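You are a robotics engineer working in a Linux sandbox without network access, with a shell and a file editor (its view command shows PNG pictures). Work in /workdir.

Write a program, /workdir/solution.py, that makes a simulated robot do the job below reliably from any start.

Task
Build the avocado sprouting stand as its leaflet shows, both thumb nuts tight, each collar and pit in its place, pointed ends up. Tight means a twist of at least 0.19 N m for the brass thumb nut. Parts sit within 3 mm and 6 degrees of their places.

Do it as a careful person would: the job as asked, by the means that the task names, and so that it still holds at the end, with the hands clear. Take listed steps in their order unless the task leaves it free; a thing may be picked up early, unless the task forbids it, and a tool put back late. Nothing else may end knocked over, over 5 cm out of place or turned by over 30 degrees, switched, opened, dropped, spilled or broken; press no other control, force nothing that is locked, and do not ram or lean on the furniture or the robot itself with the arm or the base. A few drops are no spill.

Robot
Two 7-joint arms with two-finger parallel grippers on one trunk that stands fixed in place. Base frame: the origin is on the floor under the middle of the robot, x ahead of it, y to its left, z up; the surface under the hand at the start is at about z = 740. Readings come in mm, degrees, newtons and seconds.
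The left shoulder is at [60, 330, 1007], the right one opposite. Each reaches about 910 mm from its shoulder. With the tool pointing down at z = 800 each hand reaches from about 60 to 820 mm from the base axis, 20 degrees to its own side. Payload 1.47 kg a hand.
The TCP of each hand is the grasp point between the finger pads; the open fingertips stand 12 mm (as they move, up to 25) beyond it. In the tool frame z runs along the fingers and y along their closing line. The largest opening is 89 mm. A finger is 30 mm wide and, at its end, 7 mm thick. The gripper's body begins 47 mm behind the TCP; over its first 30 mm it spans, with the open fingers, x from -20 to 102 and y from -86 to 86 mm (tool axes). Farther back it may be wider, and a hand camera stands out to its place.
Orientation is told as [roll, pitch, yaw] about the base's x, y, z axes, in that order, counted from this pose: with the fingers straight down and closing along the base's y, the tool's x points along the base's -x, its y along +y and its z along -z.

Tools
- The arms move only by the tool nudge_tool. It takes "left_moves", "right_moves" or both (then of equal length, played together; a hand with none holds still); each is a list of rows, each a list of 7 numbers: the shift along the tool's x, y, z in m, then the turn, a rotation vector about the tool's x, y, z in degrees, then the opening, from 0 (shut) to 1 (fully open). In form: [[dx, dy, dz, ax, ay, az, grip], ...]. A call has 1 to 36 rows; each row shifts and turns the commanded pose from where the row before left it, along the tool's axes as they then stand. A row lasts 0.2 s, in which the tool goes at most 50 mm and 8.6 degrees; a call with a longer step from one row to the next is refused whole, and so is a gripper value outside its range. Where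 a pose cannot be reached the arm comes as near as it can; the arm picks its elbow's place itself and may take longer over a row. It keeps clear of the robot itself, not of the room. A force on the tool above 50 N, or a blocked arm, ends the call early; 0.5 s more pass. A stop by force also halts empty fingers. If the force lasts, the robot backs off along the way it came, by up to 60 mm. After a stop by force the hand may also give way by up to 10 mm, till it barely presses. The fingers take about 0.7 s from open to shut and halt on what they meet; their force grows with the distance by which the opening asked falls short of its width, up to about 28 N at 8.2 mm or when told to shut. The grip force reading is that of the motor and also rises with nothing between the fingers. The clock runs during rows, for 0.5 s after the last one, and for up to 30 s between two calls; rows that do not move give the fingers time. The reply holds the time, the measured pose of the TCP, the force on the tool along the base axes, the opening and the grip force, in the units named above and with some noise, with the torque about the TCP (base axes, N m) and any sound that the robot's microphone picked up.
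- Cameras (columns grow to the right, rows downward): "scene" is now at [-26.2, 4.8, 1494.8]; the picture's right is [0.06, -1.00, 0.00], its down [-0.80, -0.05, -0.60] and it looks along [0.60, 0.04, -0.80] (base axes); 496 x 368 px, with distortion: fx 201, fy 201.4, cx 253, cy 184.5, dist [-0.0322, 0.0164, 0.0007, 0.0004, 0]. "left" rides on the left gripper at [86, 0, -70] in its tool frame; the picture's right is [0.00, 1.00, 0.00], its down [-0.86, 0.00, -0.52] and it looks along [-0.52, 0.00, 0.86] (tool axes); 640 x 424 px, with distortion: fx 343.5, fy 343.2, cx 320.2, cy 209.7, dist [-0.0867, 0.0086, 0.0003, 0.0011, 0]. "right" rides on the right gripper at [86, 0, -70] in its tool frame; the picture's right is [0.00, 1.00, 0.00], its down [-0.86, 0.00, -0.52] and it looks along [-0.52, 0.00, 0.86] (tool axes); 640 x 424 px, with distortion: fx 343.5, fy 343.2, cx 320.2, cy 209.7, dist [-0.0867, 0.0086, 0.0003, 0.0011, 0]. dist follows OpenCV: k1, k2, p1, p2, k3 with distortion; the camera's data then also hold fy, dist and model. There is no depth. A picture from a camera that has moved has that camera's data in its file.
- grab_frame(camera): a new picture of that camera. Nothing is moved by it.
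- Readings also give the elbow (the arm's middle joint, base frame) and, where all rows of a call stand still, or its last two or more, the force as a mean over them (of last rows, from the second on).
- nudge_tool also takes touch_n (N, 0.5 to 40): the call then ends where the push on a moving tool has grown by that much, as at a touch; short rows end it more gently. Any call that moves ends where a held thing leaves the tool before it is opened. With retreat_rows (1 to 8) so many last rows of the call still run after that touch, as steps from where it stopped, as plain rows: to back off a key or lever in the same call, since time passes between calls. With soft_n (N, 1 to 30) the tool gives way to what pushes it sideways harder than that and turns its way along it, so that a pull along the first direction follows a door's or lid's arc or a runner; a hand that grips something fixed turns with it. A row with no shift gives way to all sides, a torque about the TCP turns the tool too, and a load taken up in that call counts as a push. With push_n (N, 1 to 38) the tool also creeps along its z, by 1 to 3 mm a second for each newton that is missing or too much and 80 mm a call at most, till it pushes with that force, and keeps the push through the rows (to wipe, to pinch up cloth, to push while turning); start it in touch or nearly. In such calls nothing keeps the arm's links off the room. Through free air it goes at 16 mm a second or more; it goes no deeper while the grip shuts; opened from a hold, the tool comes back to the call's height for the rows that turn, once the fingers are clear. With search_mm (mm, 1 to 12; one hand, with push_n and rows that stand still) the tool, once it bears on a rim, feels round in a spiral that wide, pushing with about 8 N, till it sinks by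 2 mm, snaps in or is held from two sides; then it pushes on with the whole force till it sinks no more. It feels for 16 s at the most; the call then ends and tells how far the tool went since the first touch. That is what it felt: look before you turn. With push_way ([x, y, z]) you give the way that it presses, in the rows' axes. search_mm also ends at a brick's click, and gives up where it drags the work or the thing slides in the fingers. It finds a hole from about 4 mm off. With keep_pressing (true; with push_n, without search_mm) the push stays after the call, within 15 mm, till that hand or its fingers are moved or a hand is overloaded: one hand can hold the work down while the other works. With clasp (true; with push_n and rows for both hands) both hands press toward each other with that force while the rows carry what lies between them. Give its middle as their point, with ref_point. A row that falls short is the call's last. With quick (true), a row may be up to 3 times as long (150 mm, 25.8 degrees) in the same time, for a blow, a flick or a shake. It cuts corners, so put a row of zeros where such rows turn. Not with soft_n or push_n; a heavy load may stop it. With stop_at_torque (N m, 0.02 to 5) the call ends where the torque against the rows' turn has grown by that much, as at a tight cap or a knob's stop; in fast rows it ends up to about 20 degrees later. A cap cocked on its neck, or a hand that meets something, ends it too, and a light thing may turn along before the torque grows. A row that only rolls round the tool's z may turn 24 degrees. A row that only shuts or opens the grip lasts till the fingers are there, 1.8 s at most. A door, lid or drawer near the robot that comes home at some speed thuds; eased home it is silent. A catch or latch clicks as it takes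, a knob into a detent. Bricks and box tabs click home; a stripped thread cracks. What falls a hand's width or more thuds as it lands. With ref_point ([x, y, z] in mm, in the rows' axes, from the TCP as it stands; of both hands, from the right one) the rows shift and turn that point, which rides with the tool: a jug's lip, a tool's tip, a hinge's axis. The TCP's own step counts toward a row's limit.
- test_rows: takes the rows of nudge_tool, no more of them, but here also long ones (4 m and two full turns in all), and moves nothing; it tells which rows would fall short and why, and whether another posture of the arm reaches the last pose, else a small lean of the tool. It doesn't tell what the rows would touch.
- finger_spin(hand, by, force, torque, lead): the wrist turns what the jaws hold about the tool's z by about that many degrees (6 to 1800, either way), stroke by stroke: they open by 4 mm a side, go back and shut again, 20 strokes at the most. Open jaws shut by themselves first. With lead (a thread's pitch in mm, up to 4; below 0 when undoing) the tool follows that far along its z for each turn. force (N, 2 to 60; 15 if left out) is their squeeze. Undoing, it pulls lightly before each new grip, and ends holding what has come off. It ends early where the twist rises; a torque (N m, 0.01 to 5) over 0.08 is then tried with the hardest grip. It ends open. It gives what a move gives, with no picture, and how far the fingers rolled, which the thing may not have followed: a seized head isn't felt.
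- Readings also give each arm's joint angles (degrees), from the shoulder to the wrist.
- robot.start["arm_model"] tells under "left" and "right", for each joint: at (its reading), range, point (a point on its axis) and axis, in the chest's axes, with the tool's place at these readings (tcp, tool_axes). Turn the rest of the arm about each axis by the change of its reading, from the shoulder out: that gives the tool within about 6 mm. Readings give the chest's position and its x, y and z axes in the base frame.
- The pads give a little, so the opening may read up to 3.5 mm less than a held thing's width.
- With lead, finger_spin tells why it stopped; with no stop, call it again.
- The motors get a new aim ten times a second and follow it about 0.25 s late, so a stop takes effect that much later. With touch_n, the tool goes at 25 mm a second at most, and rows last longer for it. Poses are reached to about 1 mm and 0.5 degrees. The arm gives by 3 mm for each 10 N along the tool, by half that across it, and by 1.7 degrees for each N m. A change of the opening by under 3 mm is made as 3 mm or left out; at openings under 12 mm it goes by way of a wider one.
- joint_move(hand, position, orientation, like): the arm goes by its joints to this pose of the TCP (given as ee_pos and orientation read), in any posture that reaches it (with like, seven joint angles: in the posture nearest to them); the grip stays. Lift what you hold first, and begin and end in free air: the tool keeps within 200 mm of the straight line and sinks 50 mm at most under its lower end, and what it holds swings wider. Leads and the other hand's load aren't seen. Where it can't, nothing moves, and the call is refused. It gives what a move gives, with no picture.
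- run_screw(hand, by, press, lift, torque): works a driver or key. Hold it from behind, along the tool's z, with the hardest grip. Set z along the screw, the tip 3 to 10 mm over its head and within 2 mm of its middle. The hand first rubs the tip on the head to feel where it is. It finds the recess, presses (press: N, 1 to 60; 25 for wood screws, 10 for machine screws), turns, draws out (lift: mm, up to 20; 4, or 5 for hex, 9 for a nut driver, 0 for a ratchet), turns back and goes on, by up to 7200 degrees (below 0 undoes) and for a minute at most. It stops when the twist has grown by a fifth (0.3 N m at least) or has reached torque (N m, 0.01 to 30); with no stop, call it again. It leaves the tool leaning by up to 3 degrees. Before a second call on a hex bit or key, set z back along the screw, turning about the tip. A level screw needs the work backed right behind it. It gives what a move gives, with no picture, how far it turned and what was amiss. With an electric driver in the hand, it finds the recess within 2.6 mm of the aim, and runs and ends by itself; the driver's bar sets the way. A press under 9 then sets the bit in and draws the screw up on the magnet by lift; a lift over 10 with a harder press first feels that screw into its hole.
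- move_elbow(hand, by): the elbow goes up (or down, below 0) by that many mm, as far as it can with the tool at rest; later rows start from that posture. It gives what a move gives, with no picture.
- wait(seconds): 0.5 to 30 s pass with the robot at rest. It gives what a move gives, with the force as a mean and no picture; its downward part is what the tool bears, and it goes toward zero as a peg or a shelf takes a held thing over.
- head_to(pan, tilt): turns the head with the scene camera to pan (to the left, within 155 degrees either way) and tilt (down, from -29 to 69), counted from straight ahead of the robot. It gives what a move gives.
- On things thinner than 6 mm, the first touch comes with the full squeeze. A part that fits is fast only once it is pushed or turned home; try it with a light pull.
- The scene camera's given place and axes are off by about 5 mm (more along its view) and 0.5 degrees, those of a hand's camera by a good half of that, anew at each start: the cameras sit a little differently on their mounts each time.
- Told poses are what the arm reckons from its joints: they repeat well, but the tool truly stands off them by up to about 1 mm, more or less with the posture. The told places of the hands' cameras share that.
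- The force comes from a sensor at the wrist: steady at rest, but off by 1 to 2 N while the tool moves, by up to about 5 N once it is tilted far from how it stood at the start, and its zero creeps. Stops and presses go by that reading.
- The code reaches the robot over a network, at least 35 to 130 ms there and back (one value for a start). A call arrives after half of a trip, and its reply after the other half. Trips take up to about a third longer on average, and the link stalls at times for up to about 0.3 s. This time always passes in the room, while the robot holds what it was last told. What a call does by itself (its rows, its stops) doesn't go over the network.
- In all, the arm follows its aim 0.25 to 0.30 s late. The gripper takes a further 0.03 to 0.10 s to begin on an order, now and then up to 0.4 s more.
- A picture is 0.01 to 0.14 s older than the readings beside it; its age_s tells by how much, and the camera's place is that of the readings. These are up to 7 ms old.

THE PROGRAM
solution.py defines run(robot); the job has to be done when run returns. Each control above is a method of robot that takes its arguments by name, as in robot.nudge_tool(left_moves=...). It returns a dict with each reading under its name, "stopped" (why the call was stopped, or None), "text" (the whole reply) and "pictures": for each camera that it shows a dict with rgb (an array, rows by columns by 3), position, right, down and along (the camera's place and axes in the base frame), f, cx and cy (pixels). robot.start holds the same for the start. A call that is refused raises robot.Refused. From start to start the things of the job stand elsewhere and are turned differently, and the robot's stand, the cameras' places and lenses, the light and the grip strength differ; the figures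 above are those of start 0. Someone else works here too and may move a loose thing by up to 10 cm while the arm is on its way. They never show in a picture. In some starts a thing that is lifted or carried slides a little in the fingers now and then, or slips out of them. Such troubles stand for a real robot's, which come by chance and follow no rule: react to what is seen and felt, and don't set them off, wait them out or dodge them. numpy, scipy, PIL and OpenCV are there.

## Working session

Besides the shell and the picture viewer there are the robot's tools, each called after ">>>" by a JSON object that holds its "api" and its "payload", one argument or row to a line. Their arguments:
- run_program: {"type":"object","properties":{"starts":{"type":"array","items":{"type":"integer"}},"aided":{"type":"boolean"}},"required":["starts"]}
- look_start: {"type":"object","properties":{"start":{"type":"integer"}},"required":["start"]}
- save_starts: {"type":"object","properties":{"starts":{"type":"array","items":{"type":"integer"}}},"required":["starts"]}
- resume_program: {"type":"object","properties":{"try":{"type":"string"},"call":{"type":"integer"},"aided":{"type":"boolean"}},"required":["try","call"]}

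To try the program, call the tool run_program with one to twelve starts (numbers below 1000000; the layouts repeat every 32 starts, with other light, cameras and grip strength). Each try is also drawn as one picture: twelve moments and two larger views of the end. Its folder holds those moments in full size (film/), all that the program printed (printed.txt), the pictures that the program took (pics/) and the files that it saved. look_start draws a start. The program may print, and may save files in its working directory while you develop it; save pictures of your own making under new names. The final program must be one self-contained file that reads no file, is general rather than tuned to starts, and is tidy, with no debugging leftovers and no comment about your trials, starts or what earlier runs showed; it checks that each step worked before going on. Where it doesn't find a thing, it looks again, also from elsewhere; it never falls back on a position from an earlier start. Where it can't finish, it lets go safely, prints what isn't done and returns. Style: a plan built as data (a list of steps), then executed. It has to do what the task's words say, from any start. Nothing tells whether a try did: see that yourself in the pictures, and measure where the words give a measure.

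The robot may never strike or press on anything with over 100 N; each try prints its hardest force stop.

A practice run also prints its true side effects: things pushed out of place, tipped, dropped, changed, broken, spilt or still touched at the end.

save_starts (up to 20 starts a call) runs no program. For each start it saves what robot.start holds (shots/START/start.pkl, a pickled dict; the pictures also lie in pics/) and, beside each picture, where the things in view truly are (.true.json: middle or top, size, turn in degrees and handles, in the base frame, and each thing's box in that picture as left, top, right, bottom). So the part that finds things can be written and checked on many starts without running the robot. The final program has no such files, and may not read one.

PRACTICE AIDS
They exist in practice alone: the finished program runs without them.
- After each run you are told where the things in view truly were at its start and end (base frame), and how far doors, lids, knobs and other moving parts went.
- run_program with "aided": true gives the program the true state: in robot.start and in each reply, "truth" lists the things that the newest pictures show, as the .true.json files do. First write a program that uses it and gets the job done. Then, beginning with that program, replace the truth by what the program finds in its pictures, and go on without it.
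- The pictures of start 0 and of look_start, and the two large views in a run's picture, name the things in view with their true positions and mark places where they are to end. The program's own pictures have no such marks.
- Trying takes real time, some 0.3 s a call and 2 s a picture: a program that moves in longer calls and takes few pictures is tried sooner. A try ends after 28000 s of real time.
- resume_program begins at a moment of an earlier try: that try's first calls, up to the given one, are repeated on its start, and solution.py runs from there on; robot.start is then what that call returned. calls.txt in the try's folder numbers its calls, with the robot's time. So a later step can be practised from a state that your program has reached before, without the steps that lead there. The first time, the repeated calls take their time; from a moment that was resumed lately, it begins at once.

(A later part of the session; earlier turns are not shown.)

```bash
cd /workdir && cat src/30_models.py src/40_finding.py
```

```text
# ---------------------------------------------------------------- shapes


def finger_reach(opening):
    """How far the fingertips stand beyond the TCP; they swing forward on their links as they close."""
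    return math.sqrt(55.0 ** 2 - (opening / 2 - 8.9) ** 2) - 30.0


def finger_pieces(opening, spacing=1e9):
    """The fingers as convex pieces in the tool's frame."""
    tip, inner = finger_reach(opening) - 1.5, opening / 2
    pieces = [lattice((-15, 15), (inner, inner + 7), (tip - 38, tip), spacing),
              lattice((-12, 12), (inner + 7, inner + 13), (tip - 40, tip - 10), spacing),
              lattice((-15, 15), (inner + 3, inner + 20), (tip - 54, tip - 35), spacing),
              lattice((-10, 10), (inner + 16, inner + 34), (tip - 66, tip - 44), 2 * spacing),
              lattice((-9, 9), (inner + 30, inner + 46), (tip - 84, tip - 56), 2 * spacing)]
    return pieces + [p * (1, -1, 1) for p in pieces]


GRIPPER_BODY = np.vstack([lattice((-21, 28), (-52, 52), (-80, -47), 14), lattice((-38, 38), (-52, 52), (-160, -80), 25),
                          lattice((-58, -33), (-20, 20), (-120, -82), 14), lattice((74, 110), (-16, 16), (-100, -62), 14),
                          lattice((38, 74), (-6, 6), (-122, -92), 16)]
                         + [ring(46, z, count=12) for z in (-180, -210, -240, -270)])


@functools.lru_cache(maxsize=None)
def gripper_cloud(opening):
    return np.vstack(finger_pieces(opening, 8) + [GRIPPER_BODY])


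def drum(radius, low, high, centre=(0.0, 0.0)):
    return np.vstack([ring(radius, low, centre), ring(radius, high, centre)])


def block(half_x, half_y, low, high, centre=(0.0, 0.0)):
    return np.vstack([rectangle(half_x, half_y, low, centre), rectangle(half_x, half_y, high, centre)])


class Solid:
    """An upright cylinder (one half size) or box (two) that the grippers keep clear of."""

    def __init__(self, halves, low, high, seat=np.eye(4)):
        self.halves = np.atleast_1d(np.array(halves, float))
        self.half_height = (high - low) / 2
        self.seat = seat @ frame((0, 0, (low + high) / 2))
        self.corners = moved(self.seat, block(self.halves[0], self.halves[-1], -self.half_height, self.half_height))

    def distance(self, points, pose):
        return float(self.distances(points, pose).min())

    def distances(self, points, pose):
        """How far each point is from this solid; below zero if inside."""
        q = np.abs(moved(inverse(pose @ self.seat), points))
        sides = np.linalg.norm(q[:, :2], axis=1, keepdims=True) if len(self.halves) == 1 else q[:, :2]
        beyond = np.c_[sides - self.halves, q[:, 2] - self.half_height]
        return np.linalg.norm(np.maximum(beyond, 0), axis=1) + np.minimum(beyond.max(1), 0)

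    def cloud(self, spacing=14):
        h = self.half_height
        if len(self.halves) == 2:
            return moved(self.seat, lattice(*[(-half, half) for half in self.halves], (-h, h), spacing))
        rings = [ring(self.halves[0], z, count=4 + int(self.halves[0] / 2)) for z in np.linspace(-h, h, 2 + int(h / 8))]
        return moved(self.seat, np.vstack(rings))


FOREARM = Solid((150, 78), -48, 48, frame((100, 0, 0)))


def creases(half_x, half_y, low, high):
    """The twelve edges of a box."""
    foot, top = rectangle(half_x, half_y, low), rectangle(half_x, half_y, high)
    return [loop_edges(foot, "any", 3.0), loop_edges(top, "any", 3.0)] + [
        loop_edges(np.array(ends), "any", 6.0) for ends in zip(foot, top)]


def circle(radius, z, centre=(0.0, 0.0)):
    return loop_edges(ring(radius, z, centre, 72 if radius > 8 else 24), "any", 5.0)


class Kind:
    """What a sort of thing looks like and how it is held.

    pieces: its convex pieces, each with the colour layer that shows it (or None).
    solids: the room that it takes up. foliage: the room that its leaves may take up.
    slices: (height, half sizes) of level cuts through it, to find it by.
    lines: its creases and rims.
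    rims: outlines of dark holes in its upper face. bores: (radius, from, to, centre) of holes to see through.
    width: its width between the pads. low: the height on it that the fingers reach down to.
    sides: in how many turns about its axis it is the same (0 if round).
    """

    def __init__(self, pieces, solids, slices=(), lines=(), rims=(), bores=(), width=0.0, low=0.0, sides=0, spacing=1.5,
                 layer=None, foliage=()):
        self.pieces, self.slices, self.lines, self.rims, self.bores = pieces, slices, lines, rims, bores
        self.solids = [*solids, *foliage]
        self.width, self.low, self.sides, self.spacing = width, low, sides, spacing
        self.layer = layer or pieces[0][1]
        self.height = max(points[:, 2].max() for points, _ in pieces)
        self.core, self.cloud = (np.vstack([solid.cloud() for solid in group]) for group in (solids, self.solids))
        self.middle = PIT_BELLY if self.layer == "pit" else (pieces[0][0][:, 2].min() + pieces[0][0][:, 2].max()) / 2

    @property
    def stands(self):
        """Whether it stands safely on the bare table."""
        return self.layer != "pit" and self.height < 3 * self.width

    def lying(self):
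        """Its pose on its side, pointing along x, with its middle over the origin."""
        return frame((-self.middle, 0, self.width / 2), rotation((0, 90, 0)))

    def reversed(self, pose):
        """The pose with the thing turned end for end in the same room."""
        return pose @ frame((0, 0, 2 * self.middle), rotation((0, 180, 0)))

    def shape(self, pose):
        return [moved(pose, points) for points, _ in self.pieces]

    def outline(self, picture, pose):
        edges = outline_edges(picture, pose, self.pieces, self.spacing)
        eye = moved(inverse(pose), picture.eye)
        for corners in self.rims:
            if eye[2] > corners[0, 2] + 15:
                edges.append(loop_edges(corners, "dark", 1.0, 1.5 if len(corners) == 4 else 0.0))
        for radius, low, high, centre in self.bores:
            bore = loop_edges(ring(radius, high, centre, 48), self.layer, 4.0, inward=False)
            wall_in_view = np.sum((bore.points[:, :2] - centre) * (eye - bore.points)[:, :2], 1) < 0
            bore.points[wall_in_view, 2] = low
            through = bore.points + (eye - bore.points) * ((low + high - 2 * bore.points[:, 2:]) / (eye[2] - bore.points[:, 2:]))
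            edges.append(bore.where(np.linalg.norm(through[:, :2] - centre, axis=1) < radius))
        return edges

    def all_edges(self, picture, pose):
        """Its outline, with the creases and rims that it does not hide itself."""
        edges, eye = self.outline(picture, pose), moved(inverse(pose), picture.eye)
        for line in self.lines:
            sight = line.points + np.geomspace(2, 120, 16)[:, None, None] * unit(eye - line.points)
            depths = np.min([solid.distances(sight.reshape(-1, 3), np.eye(4)) for solid in self.solids], 0)
            edges.append(line.where((depths.reshape(sight.shape[:2]) > -0.5).all(0) | (self.layer == "glass")))
        return edges


def collar_kind(colour):
    return Kind([(drum(28, SPIGOT, COLLAR_HEIGHT), colour), (drum(19.5, 0, SPIGOT), None)],
                [Solid(28, SPIGOT, COLLAR_HEIGHT), Solid(19.5, 0, SPIGOT)], [(15, 27)],
                [circle(28, COLLAR_HEIGHT), circle(28, SPIGOT), circle(22, COLLAR_HEIGHT), circle(19.5, 0), circle(11, 0)],
                width=56, low=3.5)


def pit_kind(root, stem, leaves):
    """Root and shoot grow crooked, so only their nearer halves count as its outline."""
    pieces = [(np.vstack([ring(radius, z, count=24) for z, radius in PIT_PROFILE]), "pit")]
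    solids = [Solid(12, 0, 6), Solid(17.5, 6, 27), Solid(12, 27, 43)]
    if stem:
        pieces += [(drum(2, -root / 2, 0), "root"), (drum(1.8, 43, 43 + stem / 2), "stem"),
                   (drum(2, -root, -root / 2), None), (drum(1.8, 43 + stem / 2, 43 + stem), None)]
        solids += [Solid(4, -root, 0), Solid(4, 43, 43 + stem)]
    if leaves:
        pieces.append((drum(leaves / 2, 43 + stem, 58 + stem), None))
    return Kind(pieces, solids, [(PIT_BELLY, 16)], width=35, foliage=[Solid(leaves, 43 + stem, 63 + stem)] if leaves else [])


def board_kind(half_x, half_y, height, layer="pine", circles=(), **more):
    return Kind([(block(half_x, half_y, 0, height), layer)], [Solid((half_x, half_y), 0, height)], [(height, (half_x, half_y))],
                creases(half_x, half_y, 0, height) + [circle(radius, height, centre) for radius, centre in circles],
                **{"sides": 2, "spacing": 3.0, **more})


VASE_HOLES = [(BORE, (x, 0)) for x in (-VASE_X, 0, VASE_X)]
LEAFLET_FACE = frame((0, -10, 0), rotation((-28, 0, 0)))
LEAFLET = Kind([(moved(LEAFLET_FACE, block(210, 0.5, 0, 297)), "paper")],
               [Solid((210, 4), 0, 297, LEAFLET_FACE), Solid((140, 70), 0, 100, frame((0, 115, 0)))],
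               [(0, (210, 10))], sides=1, spacing=6.0)
REST = board_kind(141, 39, 6)
REST.solids += [Solid((5, 39), 6, 17.5, frame((x, 0, 0))) for x in (-110, 110)]
HOLDER = board_kind(48, 20, 20)
RACK = board_kind(100, 25.5, 52, width=51, low=40)
BASE = board_kind(147, 42, BASE_HEIGHT, "walnut", VASE_HOLES, width=84, low=3, sides=1,
                  rims=[rectangle(7.25, 7.25, BASE_HEIGHT, (x, 0)) for x in (-POST_X, POST_X)]
                  + [ring(3.5, BASE_HEIGHT, STAKE_SPOT, 16)])
RAIL = board_kind(145, 30, RAIL_THICKNESS, "walnut", VASE_HOLES + [(3.5, at) for at in (STAKE_SPOT, (-POST_X, 0), (POST_X, 0))],
                  width=60, low=1.5, sides=1, bores=[(radius, 0, RAIL_THICKNESS, centre) for radius, centre in VASE_HOLES])
STAND = Kind([*BASE.pieces, (block(145, 30, RAIL_Z, RAIL_TOP), "walnut")], [*BASE.solids, Solid((145, 30), RAIL_Z, RAIL_TOP)],
             BASE.slices, BASE.lines + [Edges(line.points + RAIL_Z * UP, line.tangents, "any") for line in RAIL.lines[:-2]],
             bores=[(radius, RAIL_Z, RAIL_TOP, centre) for radius, centre in VASE_HOLES], sides=1, spacing=3.0)
STAND_ROOM = Solid((147, 36), 0, RAIL_TOP)
POST = Kind([(block(9.8, 9.8, TENON, POST_SHOULDER), "dark"), (block(6.8, 6.8, 1, TENON), "any"),
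             (drum(3, POST_SHOULDER, POST_HEIGHT), "any")],
            [Solid((7, 7), 0, TENON), Solid((10, 10), TENON, POST_SHOULDER), Solid(3, POST_SHOULDER, POST_HEIGHT)],
            [(30, 10), (50, 10), (68, 10)], creases(9.8, 9.8, TENON, POST_SHOULDER), width=20, low=48, sides=4, layer="walnut")
NUT = Kind([(np.vstack([drum(12, 3.8, 14.6), ring(11, 16)]), "brass"), (drum(7.3, 0, 4), None)], [Solid(12, 3.8, 16), Solid(7.3, 0, 4)],
           [(12, 12)], [circle(11, 16), circle(3.5, 0)], width=24, low=3.5)
VASE = Kind([(drum(23, 0, VASE_HEIGHT), "glass")], [Solid(23, 0, VASE_HEIGHT)], [(5, 22), (50, 22), (97, 22)],
            [circle(23, VASE_HEIGHT)], width=46, low=78, spacing=2.5)
STAKE = Kind([(drum(3, 0, STAKE_LENGTH), "bamboo")], [Solid(3, 0, STAKE_LENGTH)], [], [circle(3, 0), circle(3, STAKE_LENGTH)],
             width=6, low=176, spacing=2.5)
COLLARS = {colour: collar_kind(colour) for colour in ("white", "teal", "yellow")}
PITS = {"bare": pit_kind(0, 0, 0), "sprouted": pit_kind(26, 24, 0), "leafy": pit_kind(39, 58, 23)}
STOCK = {POST: 2, RAIL: 1, NUT: 2, VASE: 3, STAKE: 1, **dict.fromkeys([*COLLARS.values(), *PITS.values()], 1)}
# ---------------------------------------------------------------- finding things

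BOARD_YAWS = np.arange(0, 180, 4)
SEEN = 0.9


def second(pair):
    return pair[1]


def best_of(fits, least):
    """A list with the best pose, if its merit is enough."""
    return [pose for pose, merit in sorted(fits, key=second)[-1:] if merit > least]


class Views:
    """A set of pictures, laid out over a stretch of the table to find things in."""

    CELL = 3.0

    def __init__(self, pictures, xs=(250, 1010), ys=(-600, 660), screens=()):
        self.pictures, self.screens = pictures, screens
        self.masks = [picture.clear.copy() for picture in pictures]
        self.spots = np.stack(np.meshgrid(np.arange(*xs, self.CELL), np.arange(*ys, self.CELL), indexing="ij"), -1)
        self.allowed = np.ones(self.spots.shape[:2], bool)

    def table_top(self):
        """The corners of the table's top, which is the widest grey stretch in view."""
        total, weight = self.level("table", TABLE)
        labels, _ = ndimage.label(ndimage.binary_opening(total > 0.6 * weight + 0.1, iterations=4))
        widest = labels == np.bincount(labels[labels > 0], minlength=2).argmax()
        if widest.sum() < 1000:
            raise Trouble("the table's top is not in view")
        return cv2.convexHull(self.spots[widest].astype(np.float32))[:, 0]

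    def clutter(self):
        """The spots on the table where something stands that has not been hidden as known."""
        total, weight = self.level("table", TABLE)
        return self.spots[ndimage.binary_opening(self.allowed & (weight > 0.9) & (total < 0.3 * weight), iterations=5)]

    def keep_within(self, corners, margin):
        along = unit(np.roll(corners, -1, 0) - corners)
        apart = self.spots[:, :, None] - corners
        self.allowed &= (along[:, 0] * apart[..., 1] - along[:, 1] * apart[..., 0]).min(2) > margin

    def keep_off(self, pose, xs, ys):
        x, y, _ = moved(inverse(pose), np.dstack([self.spots, np.full(self.spots.shape[:2], TABLE)])).transpose(2, 0, 1)
        self.allowed &= (x < xs[0]) | (x > xs[1]) | (y < ys[0]) | (y > ys[1])

    def hide(self, pieces):
        """Leave out what these pieces cover."""
        for picture, mask in zip(self.pictures, self.masks):
            mask[picture.cover(pieces, 2)] = 0

    def level(self, layer, z):
        """A layer's mean over the pictures as if all lay at height z, and where it is seen at all."""
        points = np.dstack([self.spots, np.full(self.spots.shape[:2], z)])
        total, count = np.zeros((2,) + points.shape[:2], np.float32)
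        for picture, mask in zip(self.pictures, self.masks):
            pixels = picture.pixels(points)
            seen = picture.sample(mask, pixels)
            total += seen * picture.sample(picture.layer(layer), pixels)
            count += seen
        weight = np.minimum(count, 2)
        return total / np.maximum(count, 1e-3) * weight, weight

    def fill(self, level, halves, yaw, band):
        """At each spot the layer's mean within a disc or rectangle there, or else in a band around it."""
        halves = np.atleast_1d(halves)
        steps = np.arange(-int(np.linalg.norm(halves + 10) / self.CELL), int(np.linalg.norm(halves + 10) / self.CELL) + 1)
        q = np.abs(np.dstack(np.meshgrid(steps, steps, indexing="ij")) * self.CELL @ rotation((0, 0, yaw))[:2, :2])
        beyond = np.linalg.norm(q, axis=2) - halves[0] if len(halves) == 1 else (q - halves).max(2)
        kernel = ((beyond > 3) & (beyond < 10) if band else beyond < -2).astype(np.float32)
        total, weight = (cv2.filter2D(part, -1, kernel / kernel.sum(), borderType=cv2.BORDER_CONSTANT) for part in level)
        return (total + 0.1 * band) / (weight + 0.2)

    def guesses(self, layer, slices, foot, count, yaws=(0,)):
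        """The likeliest places of a thing with these level cuts that rests at this height, each as (score, pose)."""
        levels = [self.level(layer, foot + z) for z, _ in slices]
        scores = np.array([np.min([self.fill(level, halves, yaw, False) for level, (_, halves) in zip(levels, slices)], 0)
                           - self.fill(levels[-1], slices[-1][1], yaw, True) for yaw in yaws])
        best, turn = scores.max(0) * self.allowed, scores.argmax(0)
        found = []
        while len(found) < count and best.max() > 0.15:
            at = np.unravel_index(best.argmax(), best.shape)
            found.append((float(best[at]), flat(*self.spots[at], foot, yaws[turn[at]])))
            best[np.linalg.norm(self.spots - self.spots[at], axis=2) < max(1.6 * np.min(slices[0][1]), 0.5 * np.max(slices[0][1]))] = 0
        return found

    def mean(self, layer, points):
        """A layer's mean at each point over the pictures that show it."""
        pixels = [picture.pixels(points) for picture in self.pictures]
        seen = np.array([p.sample(mask, at) for p, mask, at in zip(self.pictures, self.masks, pixels)])
        values = np.array([p.sample(p.layer(layer), at) for p, at in zip(self.pictures, pixels)])
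        return (seen * values).sum(0) / (seen.sum(0) + 0.2)

    def unscreened(self, edge_sets, picture, pose):
        """A thing's edges, but for those that other things screen from the camera."""
        points = moved(pose, np.vstack([edges.points for edges in edge_sets]))
        sight = (points + np.arange(8, 260, 5.0)[:, None, None] * unit(picture.eye - points)).reshape(-1, 3)
        x, y, z = np.ascontiguousarray(sight.T)
        free = np.ones(len(sight), bool)
        for thing in self.screens:
            for solid, (low, high) in zip(thing.kind.solids, thing.bounds()):
                near = (x > low[0] - 2) & (x < high[0] + 2) & (y > low[1] - 2) & (y < high[1] + 2) & (z < high[2] + 2)
                if near.any():
                    free[near] &= solid.distances(sight[near], thing.pose) > 2
        free = free.reshape(-1, max(len(points), 1)).all(0)[:len(points)]
        ends = np.cumsum([len(edges.points) for edges in edge_sets])
        return [edges.where(keep) for edges, keep in zip(edge_sets, np.split(free, ends))]

    def fitting(self, kind, edges_of, pose, spread):
        """A fit of a thing near a pose, in the nearest pictures that show it; spread is in the robot's axes."""
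        middle = moved(pose, (0, 0, kind.middle))

        def place(x):
            trial = frame(middle) @ offset(x) @ frame(-middle) @ pose
            return trial if kind.sides else frame(trial[:3, 3], swing(pose[:3, 2], trial[:3, 2]) @ pose[:3, :3])

        showing = [i for i, p in enumerate(self.pictures) if p.sample(p.clear, p.pixels(moved(pose, kind.cloud))).mean() > 0.1]
        showing = sorted(showing or [0], key=lambda i: np.linalg.norm(self.pictures[i].eye - middle))[:5]
        return Fit([self.pictures[i] for i in showing], lambda picture, at: self.unscreened(edges_of(picture, at), picture, at),
                   place, spread, [self.masks[i] for i in showing])

    def fit(self, kind, pose, spread=(10, 10, 0.3, 0.01, 0.01, 10), reaches=(8, 4, 2)):
        """Fit a thing's outline near a pose. Gives the pose and the share of edges that agree."""
        fit = self.fitting(kind, kind.outline, pose, spread).follow(reaches)
        return fit.pose, fit.agreement

    def measure(self, kind, pose, spread):
        """Like fit, but finely, by all of the thing's edges."""
        fit = self.fitting(kind, kind.all_edges, pose, spread).pin_down()
        return fit.pose, fit.agreement

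    def study(self, kind, pose, spread):
        """First fit, then measure. Gives the pose and its merit, which reaches SEEN if the thing is there."""
        rough, by_colour = self.fit(kind, pose, spread, (12, 6, 3, 2))
        pose, by_edges = self.measure(kind, rough if by_colour > 0.3 else pose, np.minimum(spread, 1.5))
        return pose, by_edges + (by_colour if by_colour > 0.12 else 0.0)

    def as_supposed(self, kind, pose):
        """Study a thing with its height and lean as supposed, unless it clearly looks otherwise."""
        tight, free = (self.study(kind, pose, spread) for spread in ((3, 3, 0.02, 0.02, 0.02, 4), (5, 5, 6, 8, 8, 8)))
        return free if free[1] > tight[1] + 0.1 else tight

    def find(self, kind, foot=TABLE, count=1, yaws=(0,), least=0.24, **fitting):
        """The poses of up to so many upright things of a kind, as far as their outlines bear them out."""
        fits = []
        for score, guess in self.guesses(kind.layer, kind.slices, foot, count + 3, yaws):
            turns = (0, 30, 60) if kind.sides == 4 else (0,)
            pose, agreement = max((self.fit(kind, guess @ flat(0, 0, 0, yaw), **fitting) for yaw in turns), key=second)
            fits.append((pose, score * math.sqrt(agreement)))
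        found = []
        for pose, merit in sorted(fits, key=second, reverse=True):
            if merit > least and all(gap(pose, other) > kind.width - 4 for other in found):
                found.append(pose)
        return found[:count]

    def facing(self, kind, pose):
        """A board's pose, turned end for end if its stake hole lies on the other side."""

        def contrast(trial):
            hole, around = (self.mean("dark", moved(trial, ring(radius, kind.height, STAKE_SPOT, 12))) for radius in (2, 6.5))
            return np.abs(hole - np.median(around)).mean()

        return max((pose, pose @ flat(0, 0, 0, 180)), key=contrast)

    def find_leaflet(self):
        return self.find(LEAFLET, yaws=np.arange(-110, -69, 2), spread=(30, 30, 0.3, 0.01, 0.01, 10), reaches=(24, 12, 6, 3), least=0.1)

    def find_base(self):
        return [self.facing(BASE, pose) for pose in self.find(BASE, yaws=BOARD_YAWS, spread=(10, 10, 1, 0.01, 0.01, 10))]

    def find_rail(self):
        """The rail may lie aslant on other things."""
        fits = [self.fit(RAIL, guess @ frame(turn=rotation((roll, 0, 0))), (10, 10, 10, 10, 10, 10), (12, 6, 3, 2))
                for _, guess in self.guesses(RAIL.layer, RAIL.slices, TABLE + 10, 2, BOARD_YAWS) for roll in (0, -20, 20)]
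        return [self.facing(RAIL, pose) for pose in best_of(fits, 0.4)]

    def find_rack(self):
        """The rack is told by the pits and the stake that stand in it."""
        pits = self.find(PITS["bare"], TABLE + RACK_SEATS["bare"][2], 3)
        guesses = [flat(*pit[:2, 3], TABLE, heading(other[:3, 3] - pit[:3, 3])) @ frame((-RACK_SEATS["bare"][0], 0, 0))
                   for pit in pits for other in pits if 50 < gap(pit, other) < 70]
        fits = [self.fit(RACK, guess) for guess in guesses]
        for _, guess in () if best_of(fits, 0.3) else self.guesses(RACK.layer, RACK.slices, TABLE, 3, BOARD_YAWS):
            pose, agreement = self.fit(RACK, guess, reaches=(16, 8, 4, 2))
            ways = pose, pose @ flat(0, 0, 0, 180)
            fits.append((max(ways, key=lambda way: self.fit(STAKE, way @ frame(RACK_SEATS["stake"]))[1]), agreement))
        return best_of(fits, 0.3)

    def lying_poses(self, kind, foot=TABLE):
        """Where a part may be lying on its side, each as (pose, merit); a pit's shoot and root tell which way it points."""
        pit = kind.layer == "pit"
        halves = 16 if pit else (np.ptp(kind.pieces[0][0][:, 2]) / 2, max(kind.width / 2, 4.5))
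        fits = []
        for score, guess in self.guesses(kind.layer, [(kind.width / 2, halves)], foot, 3, (0,) if pit else BOARD_YAWS):
            yaws = range(0, 360, 45) if pit else (0, 180)
            if len(kind.solids) > 3:
                belly = moved(guess, (0, 0, PIT_BELLY))
                root, stem = (np.linspace(*np.sort(solid.corners[[0, -1], 2]), 12)[2:, None] - PIT_BELLY for solid in kind.solids[3:5])
                yaws = [max(range(0, 360, 3), key=lambda yaw: 2 * self.mean("stem", belly + stem * compass(yaw)).sum()
                            + self.mean("root", belly + root * compass(yaw)).sum())]
            pose, agreement = max((self.fit(kind, guess @ flat(0, 0, 0, yaw) @ kind.lying(), (10, 10, 3, 8, 8, 8)) for yaw in yaws), key=second)
            fits.append((pose, score * agreement))
        return fits

    def which_way(self, kind, pose):
        """How much better a part's ends look at this pose than they would if it were reversed."""
        ends = moved(pose, [ring(2, z, count=6) for z in (0, kind.height)])
        if kind is NUT:
            up = [(picture.eye - ends[0, 0]) @ pose[:3, 2] > 0 for picture in self.pictures]
            holes = [np.mean(p.sample(p.layer("black"), p.pixels(ends[int(top)]))) for p, top in zip(self.pictures, up)]
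            return float(np.mean([(0.3 - hole) * (1 if top else -1) for hole, top in zip(holes, up)]))
        return 0.0

    def resting_poses(self, kind, foot):
        """How a part may have come to rest on a level."""
        if kind is RAIL:
            return self.find_rail() if foot == TABLE else []
        return best_of(self.lying_poses(kind, foot), 0.1) + (self.find(kind, foot, least=0.15) if kind.stands or kind is POST else [])

    def likeliest(self, kind, poses):
        """The pose near one of these, or near its reverse, that the pictures bear out best, with its merit."""
        fits = [(np.eye(4), 0.0)]
        for pose in poses:
            ways = [pose] if kind is RAIL or tilt(pose) < 45 < kind.height else [pose, kind.reversed(pose)]
            if len(ways) == 2 and tilt(pose) < 45:
                ways[1] = shifted(ways[1], (kind.height - 2 * kind.middle) * UP)
            ways = [self.study(kind, way, (3, 3, 0.3, 0.3, 0.3, 4)) for way in ways]
            fits.append(self.as_supposed(kind, max(ways, key=lambda way: way[1] + self.which_way(kind, way[0]))[0]))
        return max(fits, key=second)
```

```bash
cd /workdir && cat dev/tail.py; cat dev/x_pits.py; grep -n "" runs/019_start141/log.txt | awk 'length<220' | sed -n '1,400p' | grep -n -i -E "STEP|relay|trouble|move" | head -70
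```

```text
# ======== development only
import pickle, time, traceback
_LOG=open('log.txt','w')
def log(*a): print(*a,file=_LOG,flush=True)
np.set_printoptions(precision=1,suppress=True,linewidth=200)
NAME={id(v):k for k,v in list(globals().items()) if isinstance(v,Kind)}; NAME.update({id(v):k for d in (COLLARS,PITS) for k,v in d.items()})
_N={'call':0,'pic':0,'B':None}
def six(T): return np.r_[T[:3,3],rotation_vector(T[:3,:3])]
_call=Link.call
def call(self,control,**a):
    r=_call(self,control,**a); _N['call']+=1
    h=a.get('hand') or ('left' if 'left_moves' in a else 'right')
    o={k:(np.round(v,2).tolist() if k=='push_way' else v) for k,v in a.items() if 'moves' not in k and k not in('hand','like','position','orientation')}
    hand=[x for x in _N['B'].hands if x.name==h][0]
    log(f"  #{_N['call']} t{r['time_s']:.0f} {h[0]} {control[:6]} n{len(a.get(h+'_moves',[]))} {o or ''} p{hand.pose[:3,3]} a{tool_angles(hand.pose[:3,:3])} F{np.array(r[h+'_ft_force'])} w{r[h+'_gripper_width']}",('STOP '+str(r['stopped']).replace('the force on the tool changed by as much as was asked','touch').split('; the commanded')[0].replace('stopped in ','').replace(' (left hand)','').replace(' (right hand)','')) if r['stopped'] else '', 'q%s'%np.array(r[h+'_joint angles']).round().astype(int) if len(a.get(h+'_moves',[]))>7 else '')
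    if control=='finger_spin' and not _N.get('fs'): _N['fs']=1; log(r['text'].replace('\n',' | '), [k for k in r if not k.startswith(('left','right'))])
    extra=[l for l in r['text'].split('\n') if not l.startswith(('left_','right_','time_s','chest','head'))and l.strip()]
    if extra and ('push_n' in a or control=='finger_spin' or any('sound' in l or 'hear' in l for l in extra)): log('      ',' | '.join(extra)[:500], 'M',r[h+'_moment'])
    return r
Link.call=call
_picture=Hand.picture
def picture(self):
    p=_picture(self); _N['call']+=1; _N['pic']+=1; p.n=_N['pic']
    pickle.dump(dict(rgb=p.rgb,told=p.told,told_tool=p.told_tool,focal=p.focal,centre=p.centre,distortion=p.distortion,mount=p.mount.copy(),opening=p.opening,hand=self.name,
        truth=_N.get('truth'),call=_N['call'],held=(NAME[id(self.part.kind)],self.hold) if self.part else None,things=[(NAME[id(t.kind)],t.pose,t.goal) for t in _N['B'].scene.things]),open('p%03d.pkl'%p.n,'wb'))
    return p
Hand.picture=picture
_grab=None
def _wrap(cls,name,before=None,after=None):
    f=getattr(cls,name)
    def g(self,*a,**k):
        if before: before(self,*a,**k)
        r=f(self,*a,**k)
        if after: after(self,r,*a,**k)
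        return r
    setattr(cls,name,g)
def _spy(s,r,*a):
    _N['B']=s; g=r.grab_frame
    def grab(**k):
        x=g(**k); _N['truth']=x.get('truth'); return x
    try: r.grab_frame=grab
    except Exception as e: log('nospy',e)
_wrap(Builder,'__init__',before=_spy)
_KIND={NAME[id(v)]:v for v in [*[v for v in list(globals().values()) if isinstance(v,Kind)],*COLLARS.values(),*PITS.values()]}
def _dump(b,st,tag='s'):
    i=list(PARTS.values()).index(st); _N['step']=i; log('STEP',i,list(PARTS)[i],'t%.1f'%b.link.reply['time_s'],'cpu %.0f'%time.process_time())
    th=[(NAME[id(t.kind)],{k:v for k,v in vars(t).items() if k not in('kind','bounded','boxes')}) for t in b.scene.things]
    pickle.dump(dict(t=b.link.reply['time_s'],things=th,table=b.scene.table,clutter=b.scene.clutter,hands=[dict(mount=h.mount,seats=h.seats,aim=h.aim,asked=h.asked) for h in b.hands]),open(tag+'%02d.pkl'%i,'wb'))
def _load(b,blob):
    import base64
    d=pickle.loads(base64.b64decode(blob)); b.scene.table=d['table']; b.scene.clutter=d.get('clutter',b.scene.clutter); _N['on']=True
    for n,v in d['things']:
        t=b.scene.add(_KIND[n],v['pose']); vars(t).update(v)
        if t.goal is not None: t.goal=[p.goal for p in PARTS.values() if p.kind is t.kind and np.allclose(p.goal,t.goal)][0]
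        if n=='BASE': b.scene.base=t
    for h,v in zip(b.hands,d['hands']): vars(h).update(v)
_wrap(Builder,'build_in',before=_dump)
_wrap(Scene,'take_stock',before=lambda s,*a,**k:_N.update(on=False),after=lambda s,r,*a,**k:(_N.update(on=True),log('STOCK',[(NAME[id(t.kind)],*t.pose[:3,3].round().astype(int).tolist()) for t in s.things if t.goal is None],[h.mount for h in _N['B'].hands])))
_wrap(Builder,'lower',before=lambda s,h,t,*d,**k:(_N.update(pk=0),log('    home',(t@inverse(h.hold))[:3,3])),after=lambda s,r,h,t,*d,**k:log('LOWER',NAME[id(h.part.kind)],r,'pecks',_N['pk'],(h.pose@h.hold-t)[:3,3],'tilt %.1f'%angle_between((h.pose@h.hold)[:3,2],t[:3,2])))
_np=next_peck
def next_peck(m): _N['pk']+=1; return _np(m)
def _tt(p):
    th=_N.get('truth'); th=th['things'] if isinstance(th,dict) else th or []
    c=moved(p.pose,(0,0,p.kind.middle)); key={'STAKE':'stake','NUT':'nut','VASE':'glass','POST':'post','RAIL':'vase rail'}.get(NAME[id(p.kind)],NAME[id(p.kind)])
    t=sorted([t for t in th if key in t['name']],key=lambda t:np.linalg.norm(c-t['centre']))
    return 'TRUE t%s %s'%(t[0]['tilt'],t[0]['centre']) if t else ''
_wrap(Builder,'poise',after=lambda s,r,h,t:log('POISE',r,(h.pose@h.hold@frame((0,0,17))-t@frame((0,0,17)))[:3,3].round(2).tolist(),'lean',np.degrees((h.pose@h.hold)[:2,2]),'seat',t[:3,3],'nominal',(t-s.scene.base.pose@list(PARTS.values())[_N['step']].goal)[:2,3]))
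_wrap(Builder,'sits_right',after=lambda s,r,p,P,l:log('SITS',NAME[id(p.kind)],bool(r),len(P),(p.pose-s.scene.base.pose@p.goal)[:3,3],'tilt %.1f'%tilt(p.pose),np.degrees(p.pose[:2,2]),_tt(p)))
_wrap(Builder,'examine',after=lambda s,r,p:log('EXAMINED',NAME[id(p.kind)],p in s.scene.things,p.pose[:3,3],p.pose[:3,2],_tt(p)))
def _lf(tag):
    def f(v,r,kind,pose,*a,**k):
        if _N.get('on') and len(v.pictures)<=3:
            c=(0,0,kind.low); log(f"    {tag} {NAME[id(kind)]} p{[p.n for p in v.pictures]} ag{r[1]:.2f} at{r[0][:3,3]} d{moved(r[0],c)-moved(pose,c)} r{rotation_vector(r[0][:3,:3]@pose[:3,:3].T)}")
    return f
_wrap(Views,'study',after=_lf('study')); _wrap(Views,'measure',after=lambda v,r,k,*a:_lf('meas')(v,r,k,*a) if k in(BASE,STAND) else None)
_wrap(Builder,"measure_hold",after=lambda s,r,h,p,*a:log(f"    hold p{p.n} {a} ag{r[1]:.2f}",as_six(inverse(h.pad())@r[0]@inverse(h.hold)@h.pad())))
_st=Builder.sight_tip
def _sight(s,h,p,*a):
    a0=(p.tool@h.hold)[:3,3]; _st(s,h,p,*a); log(f'    tip p{p.n}',(p.tool@h.hold)[:3,3]-a0,'from hole',((p.tool@h.hold)[:3,3]-moved(s.scene.base.pose,(*STAKE_SPOT,RAIL_TOP))))
Builder.sight_tip=_sight
_lm=(lambda s,m,*a:log('  NO MOVE') if not m else log(f"  MOVE {NAME[id(m.part.kind)]} {m.part.pose[:3,3]} {m.hand.name} final={m.final} to {m.goal[:3,3]} cost {m.cost:.0f}",*[f'{tool_angles(x.tool[:3,:3]).round()} c{x.cost:.0f}' for x in (m.pick,m.place)]))
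_wrap(Planner,'next_move',after=_lm); _wrap(Planner,'room_making',after=_lm)
_wrap(Builder,'make_room',before=lambda b:_dump(b,b.scene.places[0],'r'))
_init=Trouble.__init__
def _ti(self,*a): log('TROUBLE',*a); _init(self,*a)
Trouble.__init__=_ti
PLAN[:]=[(n,(lambda b,*x,f=a.__name__:getattr(b,f)(*x)),x) for n,a,x in PLAN]
_run=run
def run(robot):
    try: _run(robot); log('END t%.0f cpu %.0f pics %d'%(_N['B'].link.reply['time_s'],time.process_time(),_N['pic']))
    except Exception:
        log(traceback.format_exc()); print(traceback.format_exc()[-90:])
    try:
        r=robot.grab_frame(camera='scene'); th=r.get('truth')
        if th:
            th=th['things'] if isinstance(th,dict) else th
            pickle.dump(th,open('truth_end.pkl','wb'))
    except Exception as e: log('notruth',e)
def _again(b,place):
    for k in range(2):
        t=[t for t in b.scene.things if t.goal is place.goal][0]; t.goal=None; log('AGAIN',k)
        b.build_in(place)
for _n,_p in PIT_PLACES.items():
    _i=[s[0] for s in PLAN].index(_n); PLAN.insert(_i+1,('again',_again,(_p,)))
24:25:STEP 0 the post at the NEW end t74.4 cpu 16
25:26:  MOVE BASE [658.7   5.  740. ] left final=False to [618.7   5.  740. ] cost 18 [97.  0.  0.] c3 [97.  0.  0.] c2
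61:62:  NO MOVE
62:63:STEP 0 the post at the NEW end t142.4 cpu 89
63:64:  MOVE POST [502.9 183.1 744.8] left final=True to [603.1 135.6 746.7] cost 2 [100.   0.  -0.] c1 [-173.   -0.    0.] c1
92:93:STEP 1 the post at the IN LEAF end t181.9 cpu 90
93:94:  MOVE POST [495.2 238.2 744.5] right final=True to [ 635.3 -122.1  747.3] cost 4 [-172.   10.   -0.] c3 [-173.   10.    0.] c1
120:121:STEP 2 the rail t212.8 cpu 91
121:122:  MOVE RAIL [392.3 117.7 739.8] left final=True to [619.1   6.8 820. ] cost 13 [89. 15.  0.] c5 [97. 15.  0.] c3
146:147:STEP 3 the thumb nut at the NEW end t240.3 cpu 93
147:148:  MOVE NUT [555.1 270.2 739.9] left final=True to [603.2 135.2 828.7] cost 5 [180.   0.   0.] c0 [172.   0.   0.] c5
178:180:STEP 4 the thumb nut at the IN LEAF end t420.6 cpu 94
179:181:  MOVE NUT [654.4 263.  740. ] left final=False to [360. -40. 740.] cost 31 [-60. -10.   0.] c5 [135. -10.  -0.] c1
198:200:  MOVE NUT [361.2 -40.8 740. ] right final=True to [ 635.6 -121.7  829.2] cost 5 [-135.    0.    0.] c0 [-158.   -0.    0.] c4
230:232:STEP 5 the vase at NEW t639.1 cpu 96
231:233:  MOVE VASE [673.5 387.1 740.4] left final=True to [608.8  84.5 755.8] cost 2 [180.   0.  -0.] c1 [127.   0.   0.] c1
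257:259:STEP 6 the vase at SPROUTED t674.3 cpu 98
258:260:  MOVE VASE [681.  210.  740.2] left final=True to [618.9   7.  756. ] cost 2 [165.  -0.  -0.] c1 [142.   0.   0.] c2
283:285:STEP 7 the vase at IN LEAF t700.2 cpu 99
284:286:  MOVE VASE [746.  317.4 739.9] left final=True to [629.  -70.3 756.1] cost 4 [180.  10.  -0.] c1 [142.  10.   0.] c3
313:315:STEP 8 the white collar t733.1 cpu 100
314:316:  MOVE white [ 621.1 -243.   740.7] right final=True to [609.1  84.6 847.8] cost 3 [-165.   10.   -0.] c1 [-143.   10.    0.] c2
339:341:STEP 9 the teal collar t759.0 cpu 102
340:342:  MOVE STAKE [ 730.4 -360.6  752. ] right final=False to [ 360. -220.  743.] cost 98 [-180.   60.    0.] c25 [-90. -30.   0.] c24
348:350:TROUBLE the fingers did not close on the part
398:401:  MOVE teal [ 812.6 -310.3  740.5] right final=True to [618.4   7.1 848. ] cost 19 [180.  10.  -0.] c18 [-128.   10.    0.] c2
```

```bash
cd /workdir && sed -n '340,440p' runs/019_start141/log.txt | cut -c1-200
```

```text
SITS white True 1 [0.9 0.4 1.3] tilt 1.0 [-0.9 -0.4] TRUE t0 [609.0, 85.0, 857.0]
STEP 9 the teal collar t759.0 cpu 102
  MOVE STAKE [ 730.4 -360.6  752. ] right final=False to [ 360. -220.  743.] cost 98 [-180.   60.    0.] c25 [-90. -30.   0.] c24
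  #233 t766 r nudge_ n14  p[ 705.1 -360.3 1010. ] a[-179.7   59.9    0.1] F[-0.3 -0.5 -1. ] w27.6  q[-35  15  37 127  16 -20 -23]
    study STAKE p[72] ag1.68 at[ 729.7 -360.7  752. ] d[-0.7 -0.1 -0. ] r[-0.  0. -0.]
  #235 t767 r nudge_ n1  p[ 704.2 -359.7  994.4] a[-179.6   59.8    0.1] F[-0.1  0.2 -0.7] w27.6  
  #236 t769 r nudge_ n1 {'touch_n': 6} p[ 703.8 -360.7  953.2] a[179.9  59.8   0.1] F[-0.2 -0.2 -0.8] w27.6  
    study STAKE p[73] ag1.76 at[ 729.7 -360.9  752. ] d[ 0.  -0.1 -0. ] r[-0.  0.  0.]
  #238 t770 r nudge_ n2  p[ 703.9 -360.6  953.6] a[179.9  59.8   0.1] F[-0.1 -0.2 -1.1] w0.0  
  #239 t772 r nudge_ n2  p[ 703.9 -360.6  953.6] a[179.9  59.8   0.1] F[ 0.  -0.1 -1. ] w28.0  
TROUBLE the fingers did not close on the part
  #240 t773 r nudge_ n3  p[ 703.6 -361.4 1008.9] a[179.9  59.8   0.1] F[-0.2 -0.1 -1. ] w28.0  
  #241 t777 r nudge_ n12  p[ 340.8 -470.2 1069.7] a[160.1  15.1   0. ] F[-0.2  0.1 -0.6] w28.0  q[-57 -49  19 141  21  73 -26]
  #242 t779 l nudge_ n7  p[ 322.1  289.1 1046.7] a[-180.   31.    0.] F[-0.5  0.3  0.5] w88.8  
  #244 t782 l nudge_ n9  p[ 613.   289.4 1046.1] a[-179.9   30.9    0.1] F[-0.2  0.1  0.7] w88.8  q[ 18  -6 -13 123  -7  33  10]
  #246 t785 l nudge_ n9  p[ 562.8    8.6 1045.6] a[180.   30.9   0.1] F[-0.5  0.4  0.3] w88.8  q[ 30   5   8 107 -27  46  53]
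  #248 t787 l nudge_ n7  p[ 322.6    9.4 1044.9] a[-179.9   31.     0.1] F[-0.6  0.5  0.8] w88.8  
  #250 t791 l nudge_ n13  p[ 340.1  469.1 1070.7] a[-160.1   15.2   -0.1] F[-0.4  0.   0.2] w88.8  q[ 25 -58 -32 140 -33  80  26]
  #251 t793 r nudge_ n7  p[ 322.6 -290.5 1045.1] a[-180.    31.2    0.2] F[ 0.1  0.  -0.5] w88.8  
  #253 t796 r nudge_ n9  p[ 611.4 -289.7 1045.3] a[180.   31.1   0.1] F[-0.2 -0.1 -0.5] w88.8  q[-75 -24  73 121  36  38 -20]
  #255 t799 r nudge_ n9  p[ 561.8   -9.7 1045.8] a[179.9  31.1   0.2] F[-0.4 -0.3 -1. ] w88.8  q[-68 -44  87 106  39  50  10]
  #257 t802 r nudge_ n7  p[ 322.1  -10.6 1046.2] a[180.   30.9  -0.2] F[-0.1  0.  -0.8] w88.8  
STOCK [('LEAFLET', 805, -12, 740), ('BASE', 618, 7, 740), ('HOLDER', 499, 211, 740), ('leafy', 735, -98, 758), ('teal', 813, -310, 740), ('yellow', 525, -230, 741), ('REST', 478, -22, 740), ('RACK', 7
  #259 t811 r nudge_ n18  p[ 734.3 -264.5  891.7] a[85.5 -0.1  0. ] F[-0.5  0.1 -0.2] w88.8  q[-145  -65  111   56   58   88   79]
  #261 t816 r nudge_ n18  p[ 412.2 -330.2 1046.2] a[-179.9   31.    -0.2] F[-0.6  0.3 -0.5] w88.8  q[-38 -58  29 153  40  54 -31]
  #262 t817 r joint_ n0  p[ 412.  -330.1 1046.2] a[179.9  30.8  -0.3] F[-0.4 -0.1 -0.8] w88.8  
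  #263 t820 r nudge_ n12  p[ 733.3 -265.5  891.7] a[-174.5   -0.1    0.3] F[-0.1  0.  -0.9] w88.4  q[ 4 47  3 60 -3 73  1]
  #265 t824 r nudge_ n15  p[ 734.3 -265.7  891.9] a[-74.5  -0.1   0.2] F[ 0.2  0.1 -0.3] w88.8  q[ -6  49  20  60 -16  73 -93]
    study bare p[82, 83, 84] ag1.94 at[ 733.2 -265.   788.7] d[-0.1  0.4  0.7] r[ 0. -0.  0.]
    study bare p[82, 83, 84] ag0.55 at[ 734.4 -268.9  830.5] d[ 1.1 -3.5 -0.2] r[ 0. -0. -0.]
    study bare p[82, 83, 84] ag1.94 at[ 733.2 -265.   788.7] d[ 0. -0.  0.] r[ 0. -0.  0.]
    study bare p[82, 83, 84] ag1.93 at[ 733.4 -264.9  788.8] d[0.1 0.1 0. ] r[ 0.3 -0.4  0. ]
    study bare p[82, 83, 84] ag0.00 at[608.4  84.5 852.3] d[0. 0. 0.] r[0. 0. 0.]
    study bare p[82, 83, 84] ag0.00 at[608.4  84.6 895. ] d[0. 0. 0.] r[0. 0. 0.]
    study bare p[82, 83, 84] ag0.00 at[608.4  84.5 852.3] d[0. 0. 0.] r[0. 0. 0.]
    study bare p[82, 83, 84] ag0.00 at[608.4  84.5 852.3] d[0. 0. 0.] r[0. 0. 0.]
    study bare p[82, 83, 84] ag0.00 at[618.4   7.1 852.5] d[0. 0. 0.] r[0. 0. 0.]
    study bare p[82, 83, 84] ag0.00 at[618.4   7.2 895.2] d[0. 0. 0.] r[0. 0. 0.]
    study bare p[82, 83, 84] ag0.00 at[618.4   7.1 852.5] d[0. 0. 0.] r[0. 0. 0.]
    study bare p[82, 83, 84] ag0.00 at[618.4   7.1 852.5] d[0. 0. 0.] r[0. 0. 0.]
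    study bare p[82, 83, 84] ag0.00 at[628.3 -70.2 852.7] d[0. 0. 0.] r[0. 0. 0.]
    study bare p[82, 83, 84] ag0.00 at[628.4 -70.1 895.4] d[0. 0. 0.] r[0. 0. 0.]
    study bare p[82, 83, 84] ag0.00 at[628.3 -70.2 852.7] d[0. 0. 0.] r[0. 0. 0.]
    study bare p[82, 83, 84] ag0.00 at[628.3 -70.2 852.7] d[0. 0. 0.] r[0. 0. 0.]
EXAMINED bare True [ 733.2 -265.   788.7] [-0. -0.  1.] TRUE t0 [733.0, -265.0, 809.0]
  #267 t827 r nudge_ n3  p[ 732.2 -325.5  915.2] a[-79.5  -0.1   0.1] F[-0.6  0.3 -0.4] w88.4  
  #269 t831 r nudge_ n15  p[ 732.3 -326.   915.7] a[-179.8   -0.2    0. ] F[-0.2  0.  -0.6] w88.8  q[ 0 46  2 59 -1 76  1]
  #271 t834 r nudge_ n15  p[ 732.4 -326.2  915.2] a[80.3  0.1 -0.2] F[-0.2 -0.1 -0.2] w88.8  q[  9  46 -15  60  11  75  95]
    study sprouted p[85, 86, 87] ag1.73 at[ 731.8 -325.1  788.5] d[0.1 0.3 0.5] r[ 0.  0. -0.]
    study sprouted p[85, 86, 87] ag1.73 at[ 731.9 -325.1  788.5] d[0. 0. 0.] r[0. 0. 0.]
    study sprouted p[85, 86, 87] ag1.74 at[ 731.5 -324.8  788.6] d[-0.4  0.3  0.1] r[1.  1.1 0. ]
    study sprouted p[85, 86, 87] ag0.00 at[608.4  84.5 852.3] d[0. 0. 0.] r[0. 0. 0.]
    study sprouted p[85, 86, 87] ag0.00 at[608.4  84.5 852.3] d[0. 0. 0.] r[0. 0. 0.]
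    study sprouted p[85, 86, 87] ag0.00 at[608.4  84.5 852.3] d[0. 0. 0.] r[0. 0. 0.]
    study sprouted p[85, 86, 87] ag0.00 at[618.4   7.1 852.5] d[0. 0. 0.] r[0. 0. 0.]
    study sprouted p[85, 86, 87] ag0.00 at[618.4   7.1 852.5] d[0. 0. 0.] r[0. 0. 0.]
    study sprouted p[85, 86, 87] ag0.00 at[618.4   7.1 852.5] d[0. 0. 0.] r[0. 0. 0.]
    study sprouted p[85, 86, 87] ag0.00 at[628.3 -70.2 852.7] d[0. 0. 0.] r[0. 0. 0.]
    study sprouted p[85, 86, 87] ag0.00 at[628.3 -70.2 852.7] d[0. 0. 0.] r[0. 0. 0.]
    study sprouted p[85, 86, 87] ag0.00 at[628.3 -70.2 852.7] d[0. 0. 0.] r[0. 0. 0.]
EXAMINED sprouted True [ 731.9 -325.1  788.5] [ 0. -0.  1.] TRUE t0 [732.0, -325.0, 807.0]
  MOVE teal [ 812.6 -310.3  740.5] right final=True to [618.4   7.1 848. ] cost 19 [180.  10.  -0.] c18 [-128.   10.    0.] c2
  #273 t840 r nudge_ n17  p[ 815.2 -309.3  826.5] a[179.8  10.5   0.1] F[2.2 1.2 3. ] w77.6  q[ 1 64  1 45 -2 61  2]
    study teal p[88] ag1.33 at[ 812.9 -309.7  740.5] d[0.3 0.6 0. ] r[-0. -0. -0.]
  #275 t841 r nudge_ n1  p[ 814.1 -308.2  809.7] a[179.9  10.5   0.2] F[2.4 2.8 3.1] w77.6  
  #276 t842 r nudge_ n1 {'touch_n': 6} p[ 814.5 -309.4  807.2] a[179.7  10.2  -0. ] F[2.6 0.3 0. ] w77.6 STOP row 1: touch 
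TROUBLE the hand met something on the way down
  #277 t844 r nudge_ n3  p[ 813.1 -311.3  861.6] a[-179.7   10.    -0. ] F[-0.2  0.2 -0.7] w77.6  
  #278 t849 r nudge_ n18  p[ 340.4 -469.8 1071.7] a[160.3  14.9   0.3] F[-0.1  0.3 -0.6] w77.6  q[-13 -46 -10 141  -8  70   0]
  #279 t852 l nudge_ n5  p[ 432.4  440.1 1046.1] a[179.8  31.2  -0.3] F[-0.3  0.4  0.6] w88.8  
  #281 t854 l nudge_ n9  p[ 722.2  440.  1046.2] a[179.8  31.1  -0.3] F[-0.1  0.5  0.6] w88.8  q[ 116  -33 -112   93  -38   45   12]
  #283 t858 l nudge_ n9  p[ 412.4  328.9 1047.4] a[179.9  31.1   0.2] F[-0.3  0.7  0.4] w88.8  q[ 40 -58 -30 153 -42  56  32]
  #284 t859 l joint_ n0  p[ 412.8  329.8 1045.5] a[179.8  31.1  -0.2] F[-0.5  0.6  0.4] w88.8  
  #285 t862 l nudge_ n9  p[ 672.1  161.7 1046.6] a[-179.5   30.9    0.4] F[-0.4  0.6  0.3] w88.8  q[ -1  11  20 103 -20  39  30]
  #287 t865 l nudge_ n7  p[ 431.1  161.7 1045.8] a[179.9  31.    0. ] F[0.  0.5 0.2] w88.8  
  #289 t868 l nudge_ n9  p[ 340.3  469.4 1070.3] a[-159.9   15.     0.1] F[-0.5  0.7  0.3] w88.8  q[ -7 -47 -14 142 -12  70   5]
  #290 t870 r nudge_ n5  p[ 433.2 -439.8 1046.2] a[179.7  30.8  -0.1] F[-0.4 -0.1 -0.8] w88.8  
  #292 t873 r nudge_ n9  p[ 721.4 -440.4 1045.8] a[179.7  30.9  -0.1] F[-0.5 -0.1 -0.7] w88.8  q[  6  17 -19  95  17  40 -21]
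  #294 t876 r nudge_ n9  p[ 671.4 -160.1 1045.4] a[180.   30.9  -0.2] F[-0.2  0.4 -0.7] w88.8  q[ 31  10 -14 104 -10  37  24]
  #296 t879 r nudge_ n7  p[ 432.3 -160.6 1046.3] a[-179.9   30.9    0.3] F[ 0.   0.4 -0.5] w88.8  
STOCK [('LEAFLET', 805, -12, 740), ('BASE', 618, 7, 740), ('HOLDER', 499, 211, 740), ('leafy', 735, -98, 758), ('yellow', 525, -230, 741), ('REST', 478, -22, 740), ('RACK', 734, -275, 740), ('bare', 7
  #298 t888 r nudge_ n19  p[ 755.  -315.1  868.4] a[81.3  0.2 -0.1] F[-0.1  0.3 -0.5] w88.4  q[  8  55 -13  52  11  74  96]
  #300 t893 r nudge_ n16  p[ 755.8 -315.   868.9] a[-178.8    0.1   -0. ] F[-0.3  0.  -0.5] w88.8  q[ 1 54  1 52 -1 74  0]
  #302 t897 r nudge_ n15  p[ 753.5 -315.6  878.5] a[-78.7   0.2   0.3] F[-0.3  0.2 -0.5] w88.8  q[ -7  54  17  52 -14  75 -95]
    study teal p[97, 98, 99] ag1.50 at[ 820.  -313.9  740.8] d[-0.3  0.4  0.4] r[-0.2  0.2 -0. ]
    study teal p[97, 98, 99] ag0.46 at[ 817.5 -313.5  758.8] d[-2.9  0.7  0.4] r[ 0.  -0.1  0. ]
    study teal p[97, 98, 99] ag1.50 at[ 820.  -313.9  740.8] d[ 0. -0.  0.] r[-0.  0.  0.]
    study teal p[97, 98, 99] ag1.50 at[ 819.9 -313.9  740.9] d[-0.1 -0.   0.1] r[-0.2  0.4 -0. ]
    study teal p[97, 98, 99] ag0.00 at[618.4   7.1 848. ] d[0. 0. 0.] r[0. 0. 0.]
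    study teal p[97, 98, 99] ag0.00 at[618.4   7.2 866. ] d[0. 0. 0.] r[0. 0. 0.]
    study teal p[97, 98, 99] ag0.00 at[618.4   7.1 848. ] d[0. 0. 0.] r[0. 0. 0.]
    study teal p[97, 98, 99] ag0.00 at[618.4   7.1 848. ] d[0. 0. 0.] r[0. 0. 0.]
    study teal p[97, 98, 99] ag1.50 at[ 820.  -313.9  740.8] d[-0.1 -0.1  0.2] r[-0.2  0.2 -0. ]
    study teal p[97, 98, 99] ag0.48 at[ 817.6 -313.3  759. ] d[-2.5  0.4  0.4] r[ 0.  -0.2  0. ]
    study teal p[97, 98, 99] ag1.50 at[ 820.  -313.9  740.8] d[0. 0. 0.] r[-0.  0.  0.]
    study teal p[97, 98, 99] ag1.50 at[ 819.9 -313.9  740.9] d[-0.1 -0.   0. ] r[-0.1  0.4 -0. ]
EXAMINED teal True [ 820.  -313.9  740.8] [0. 0. 1.] TRUE t0 [820.0, -314.0, 749.0]
  #304 t902 r nudge_ n3  p[ 755.8 -354.3  848.2] a[-81.9   0.1   0.1] F[-0.3  0.3 -0.2] w88.8  
  #306 t907 r nudge_ n15  p[ 751.3 -353.8  886.3] a[177.9   0.   -0.1] F[ 0.   0.2 -0.3] w88.8  q[-2 52  0 52  0 75  0]
  #308 t911 r nudge_ n15  p[ 753.2 -354.   878.2] a[77.8 -0.1  0.1] F[ 0.   0.5 -0.1] w88.8  q[  5  54 -16  51  13  76  95]
    study STAKE p[100, 101, 102] ag1.28 at[1003.4 -351.8  758.8] d[ 4.9  0.6 -0.4] r[-0.1  0.9 -0.6]
```

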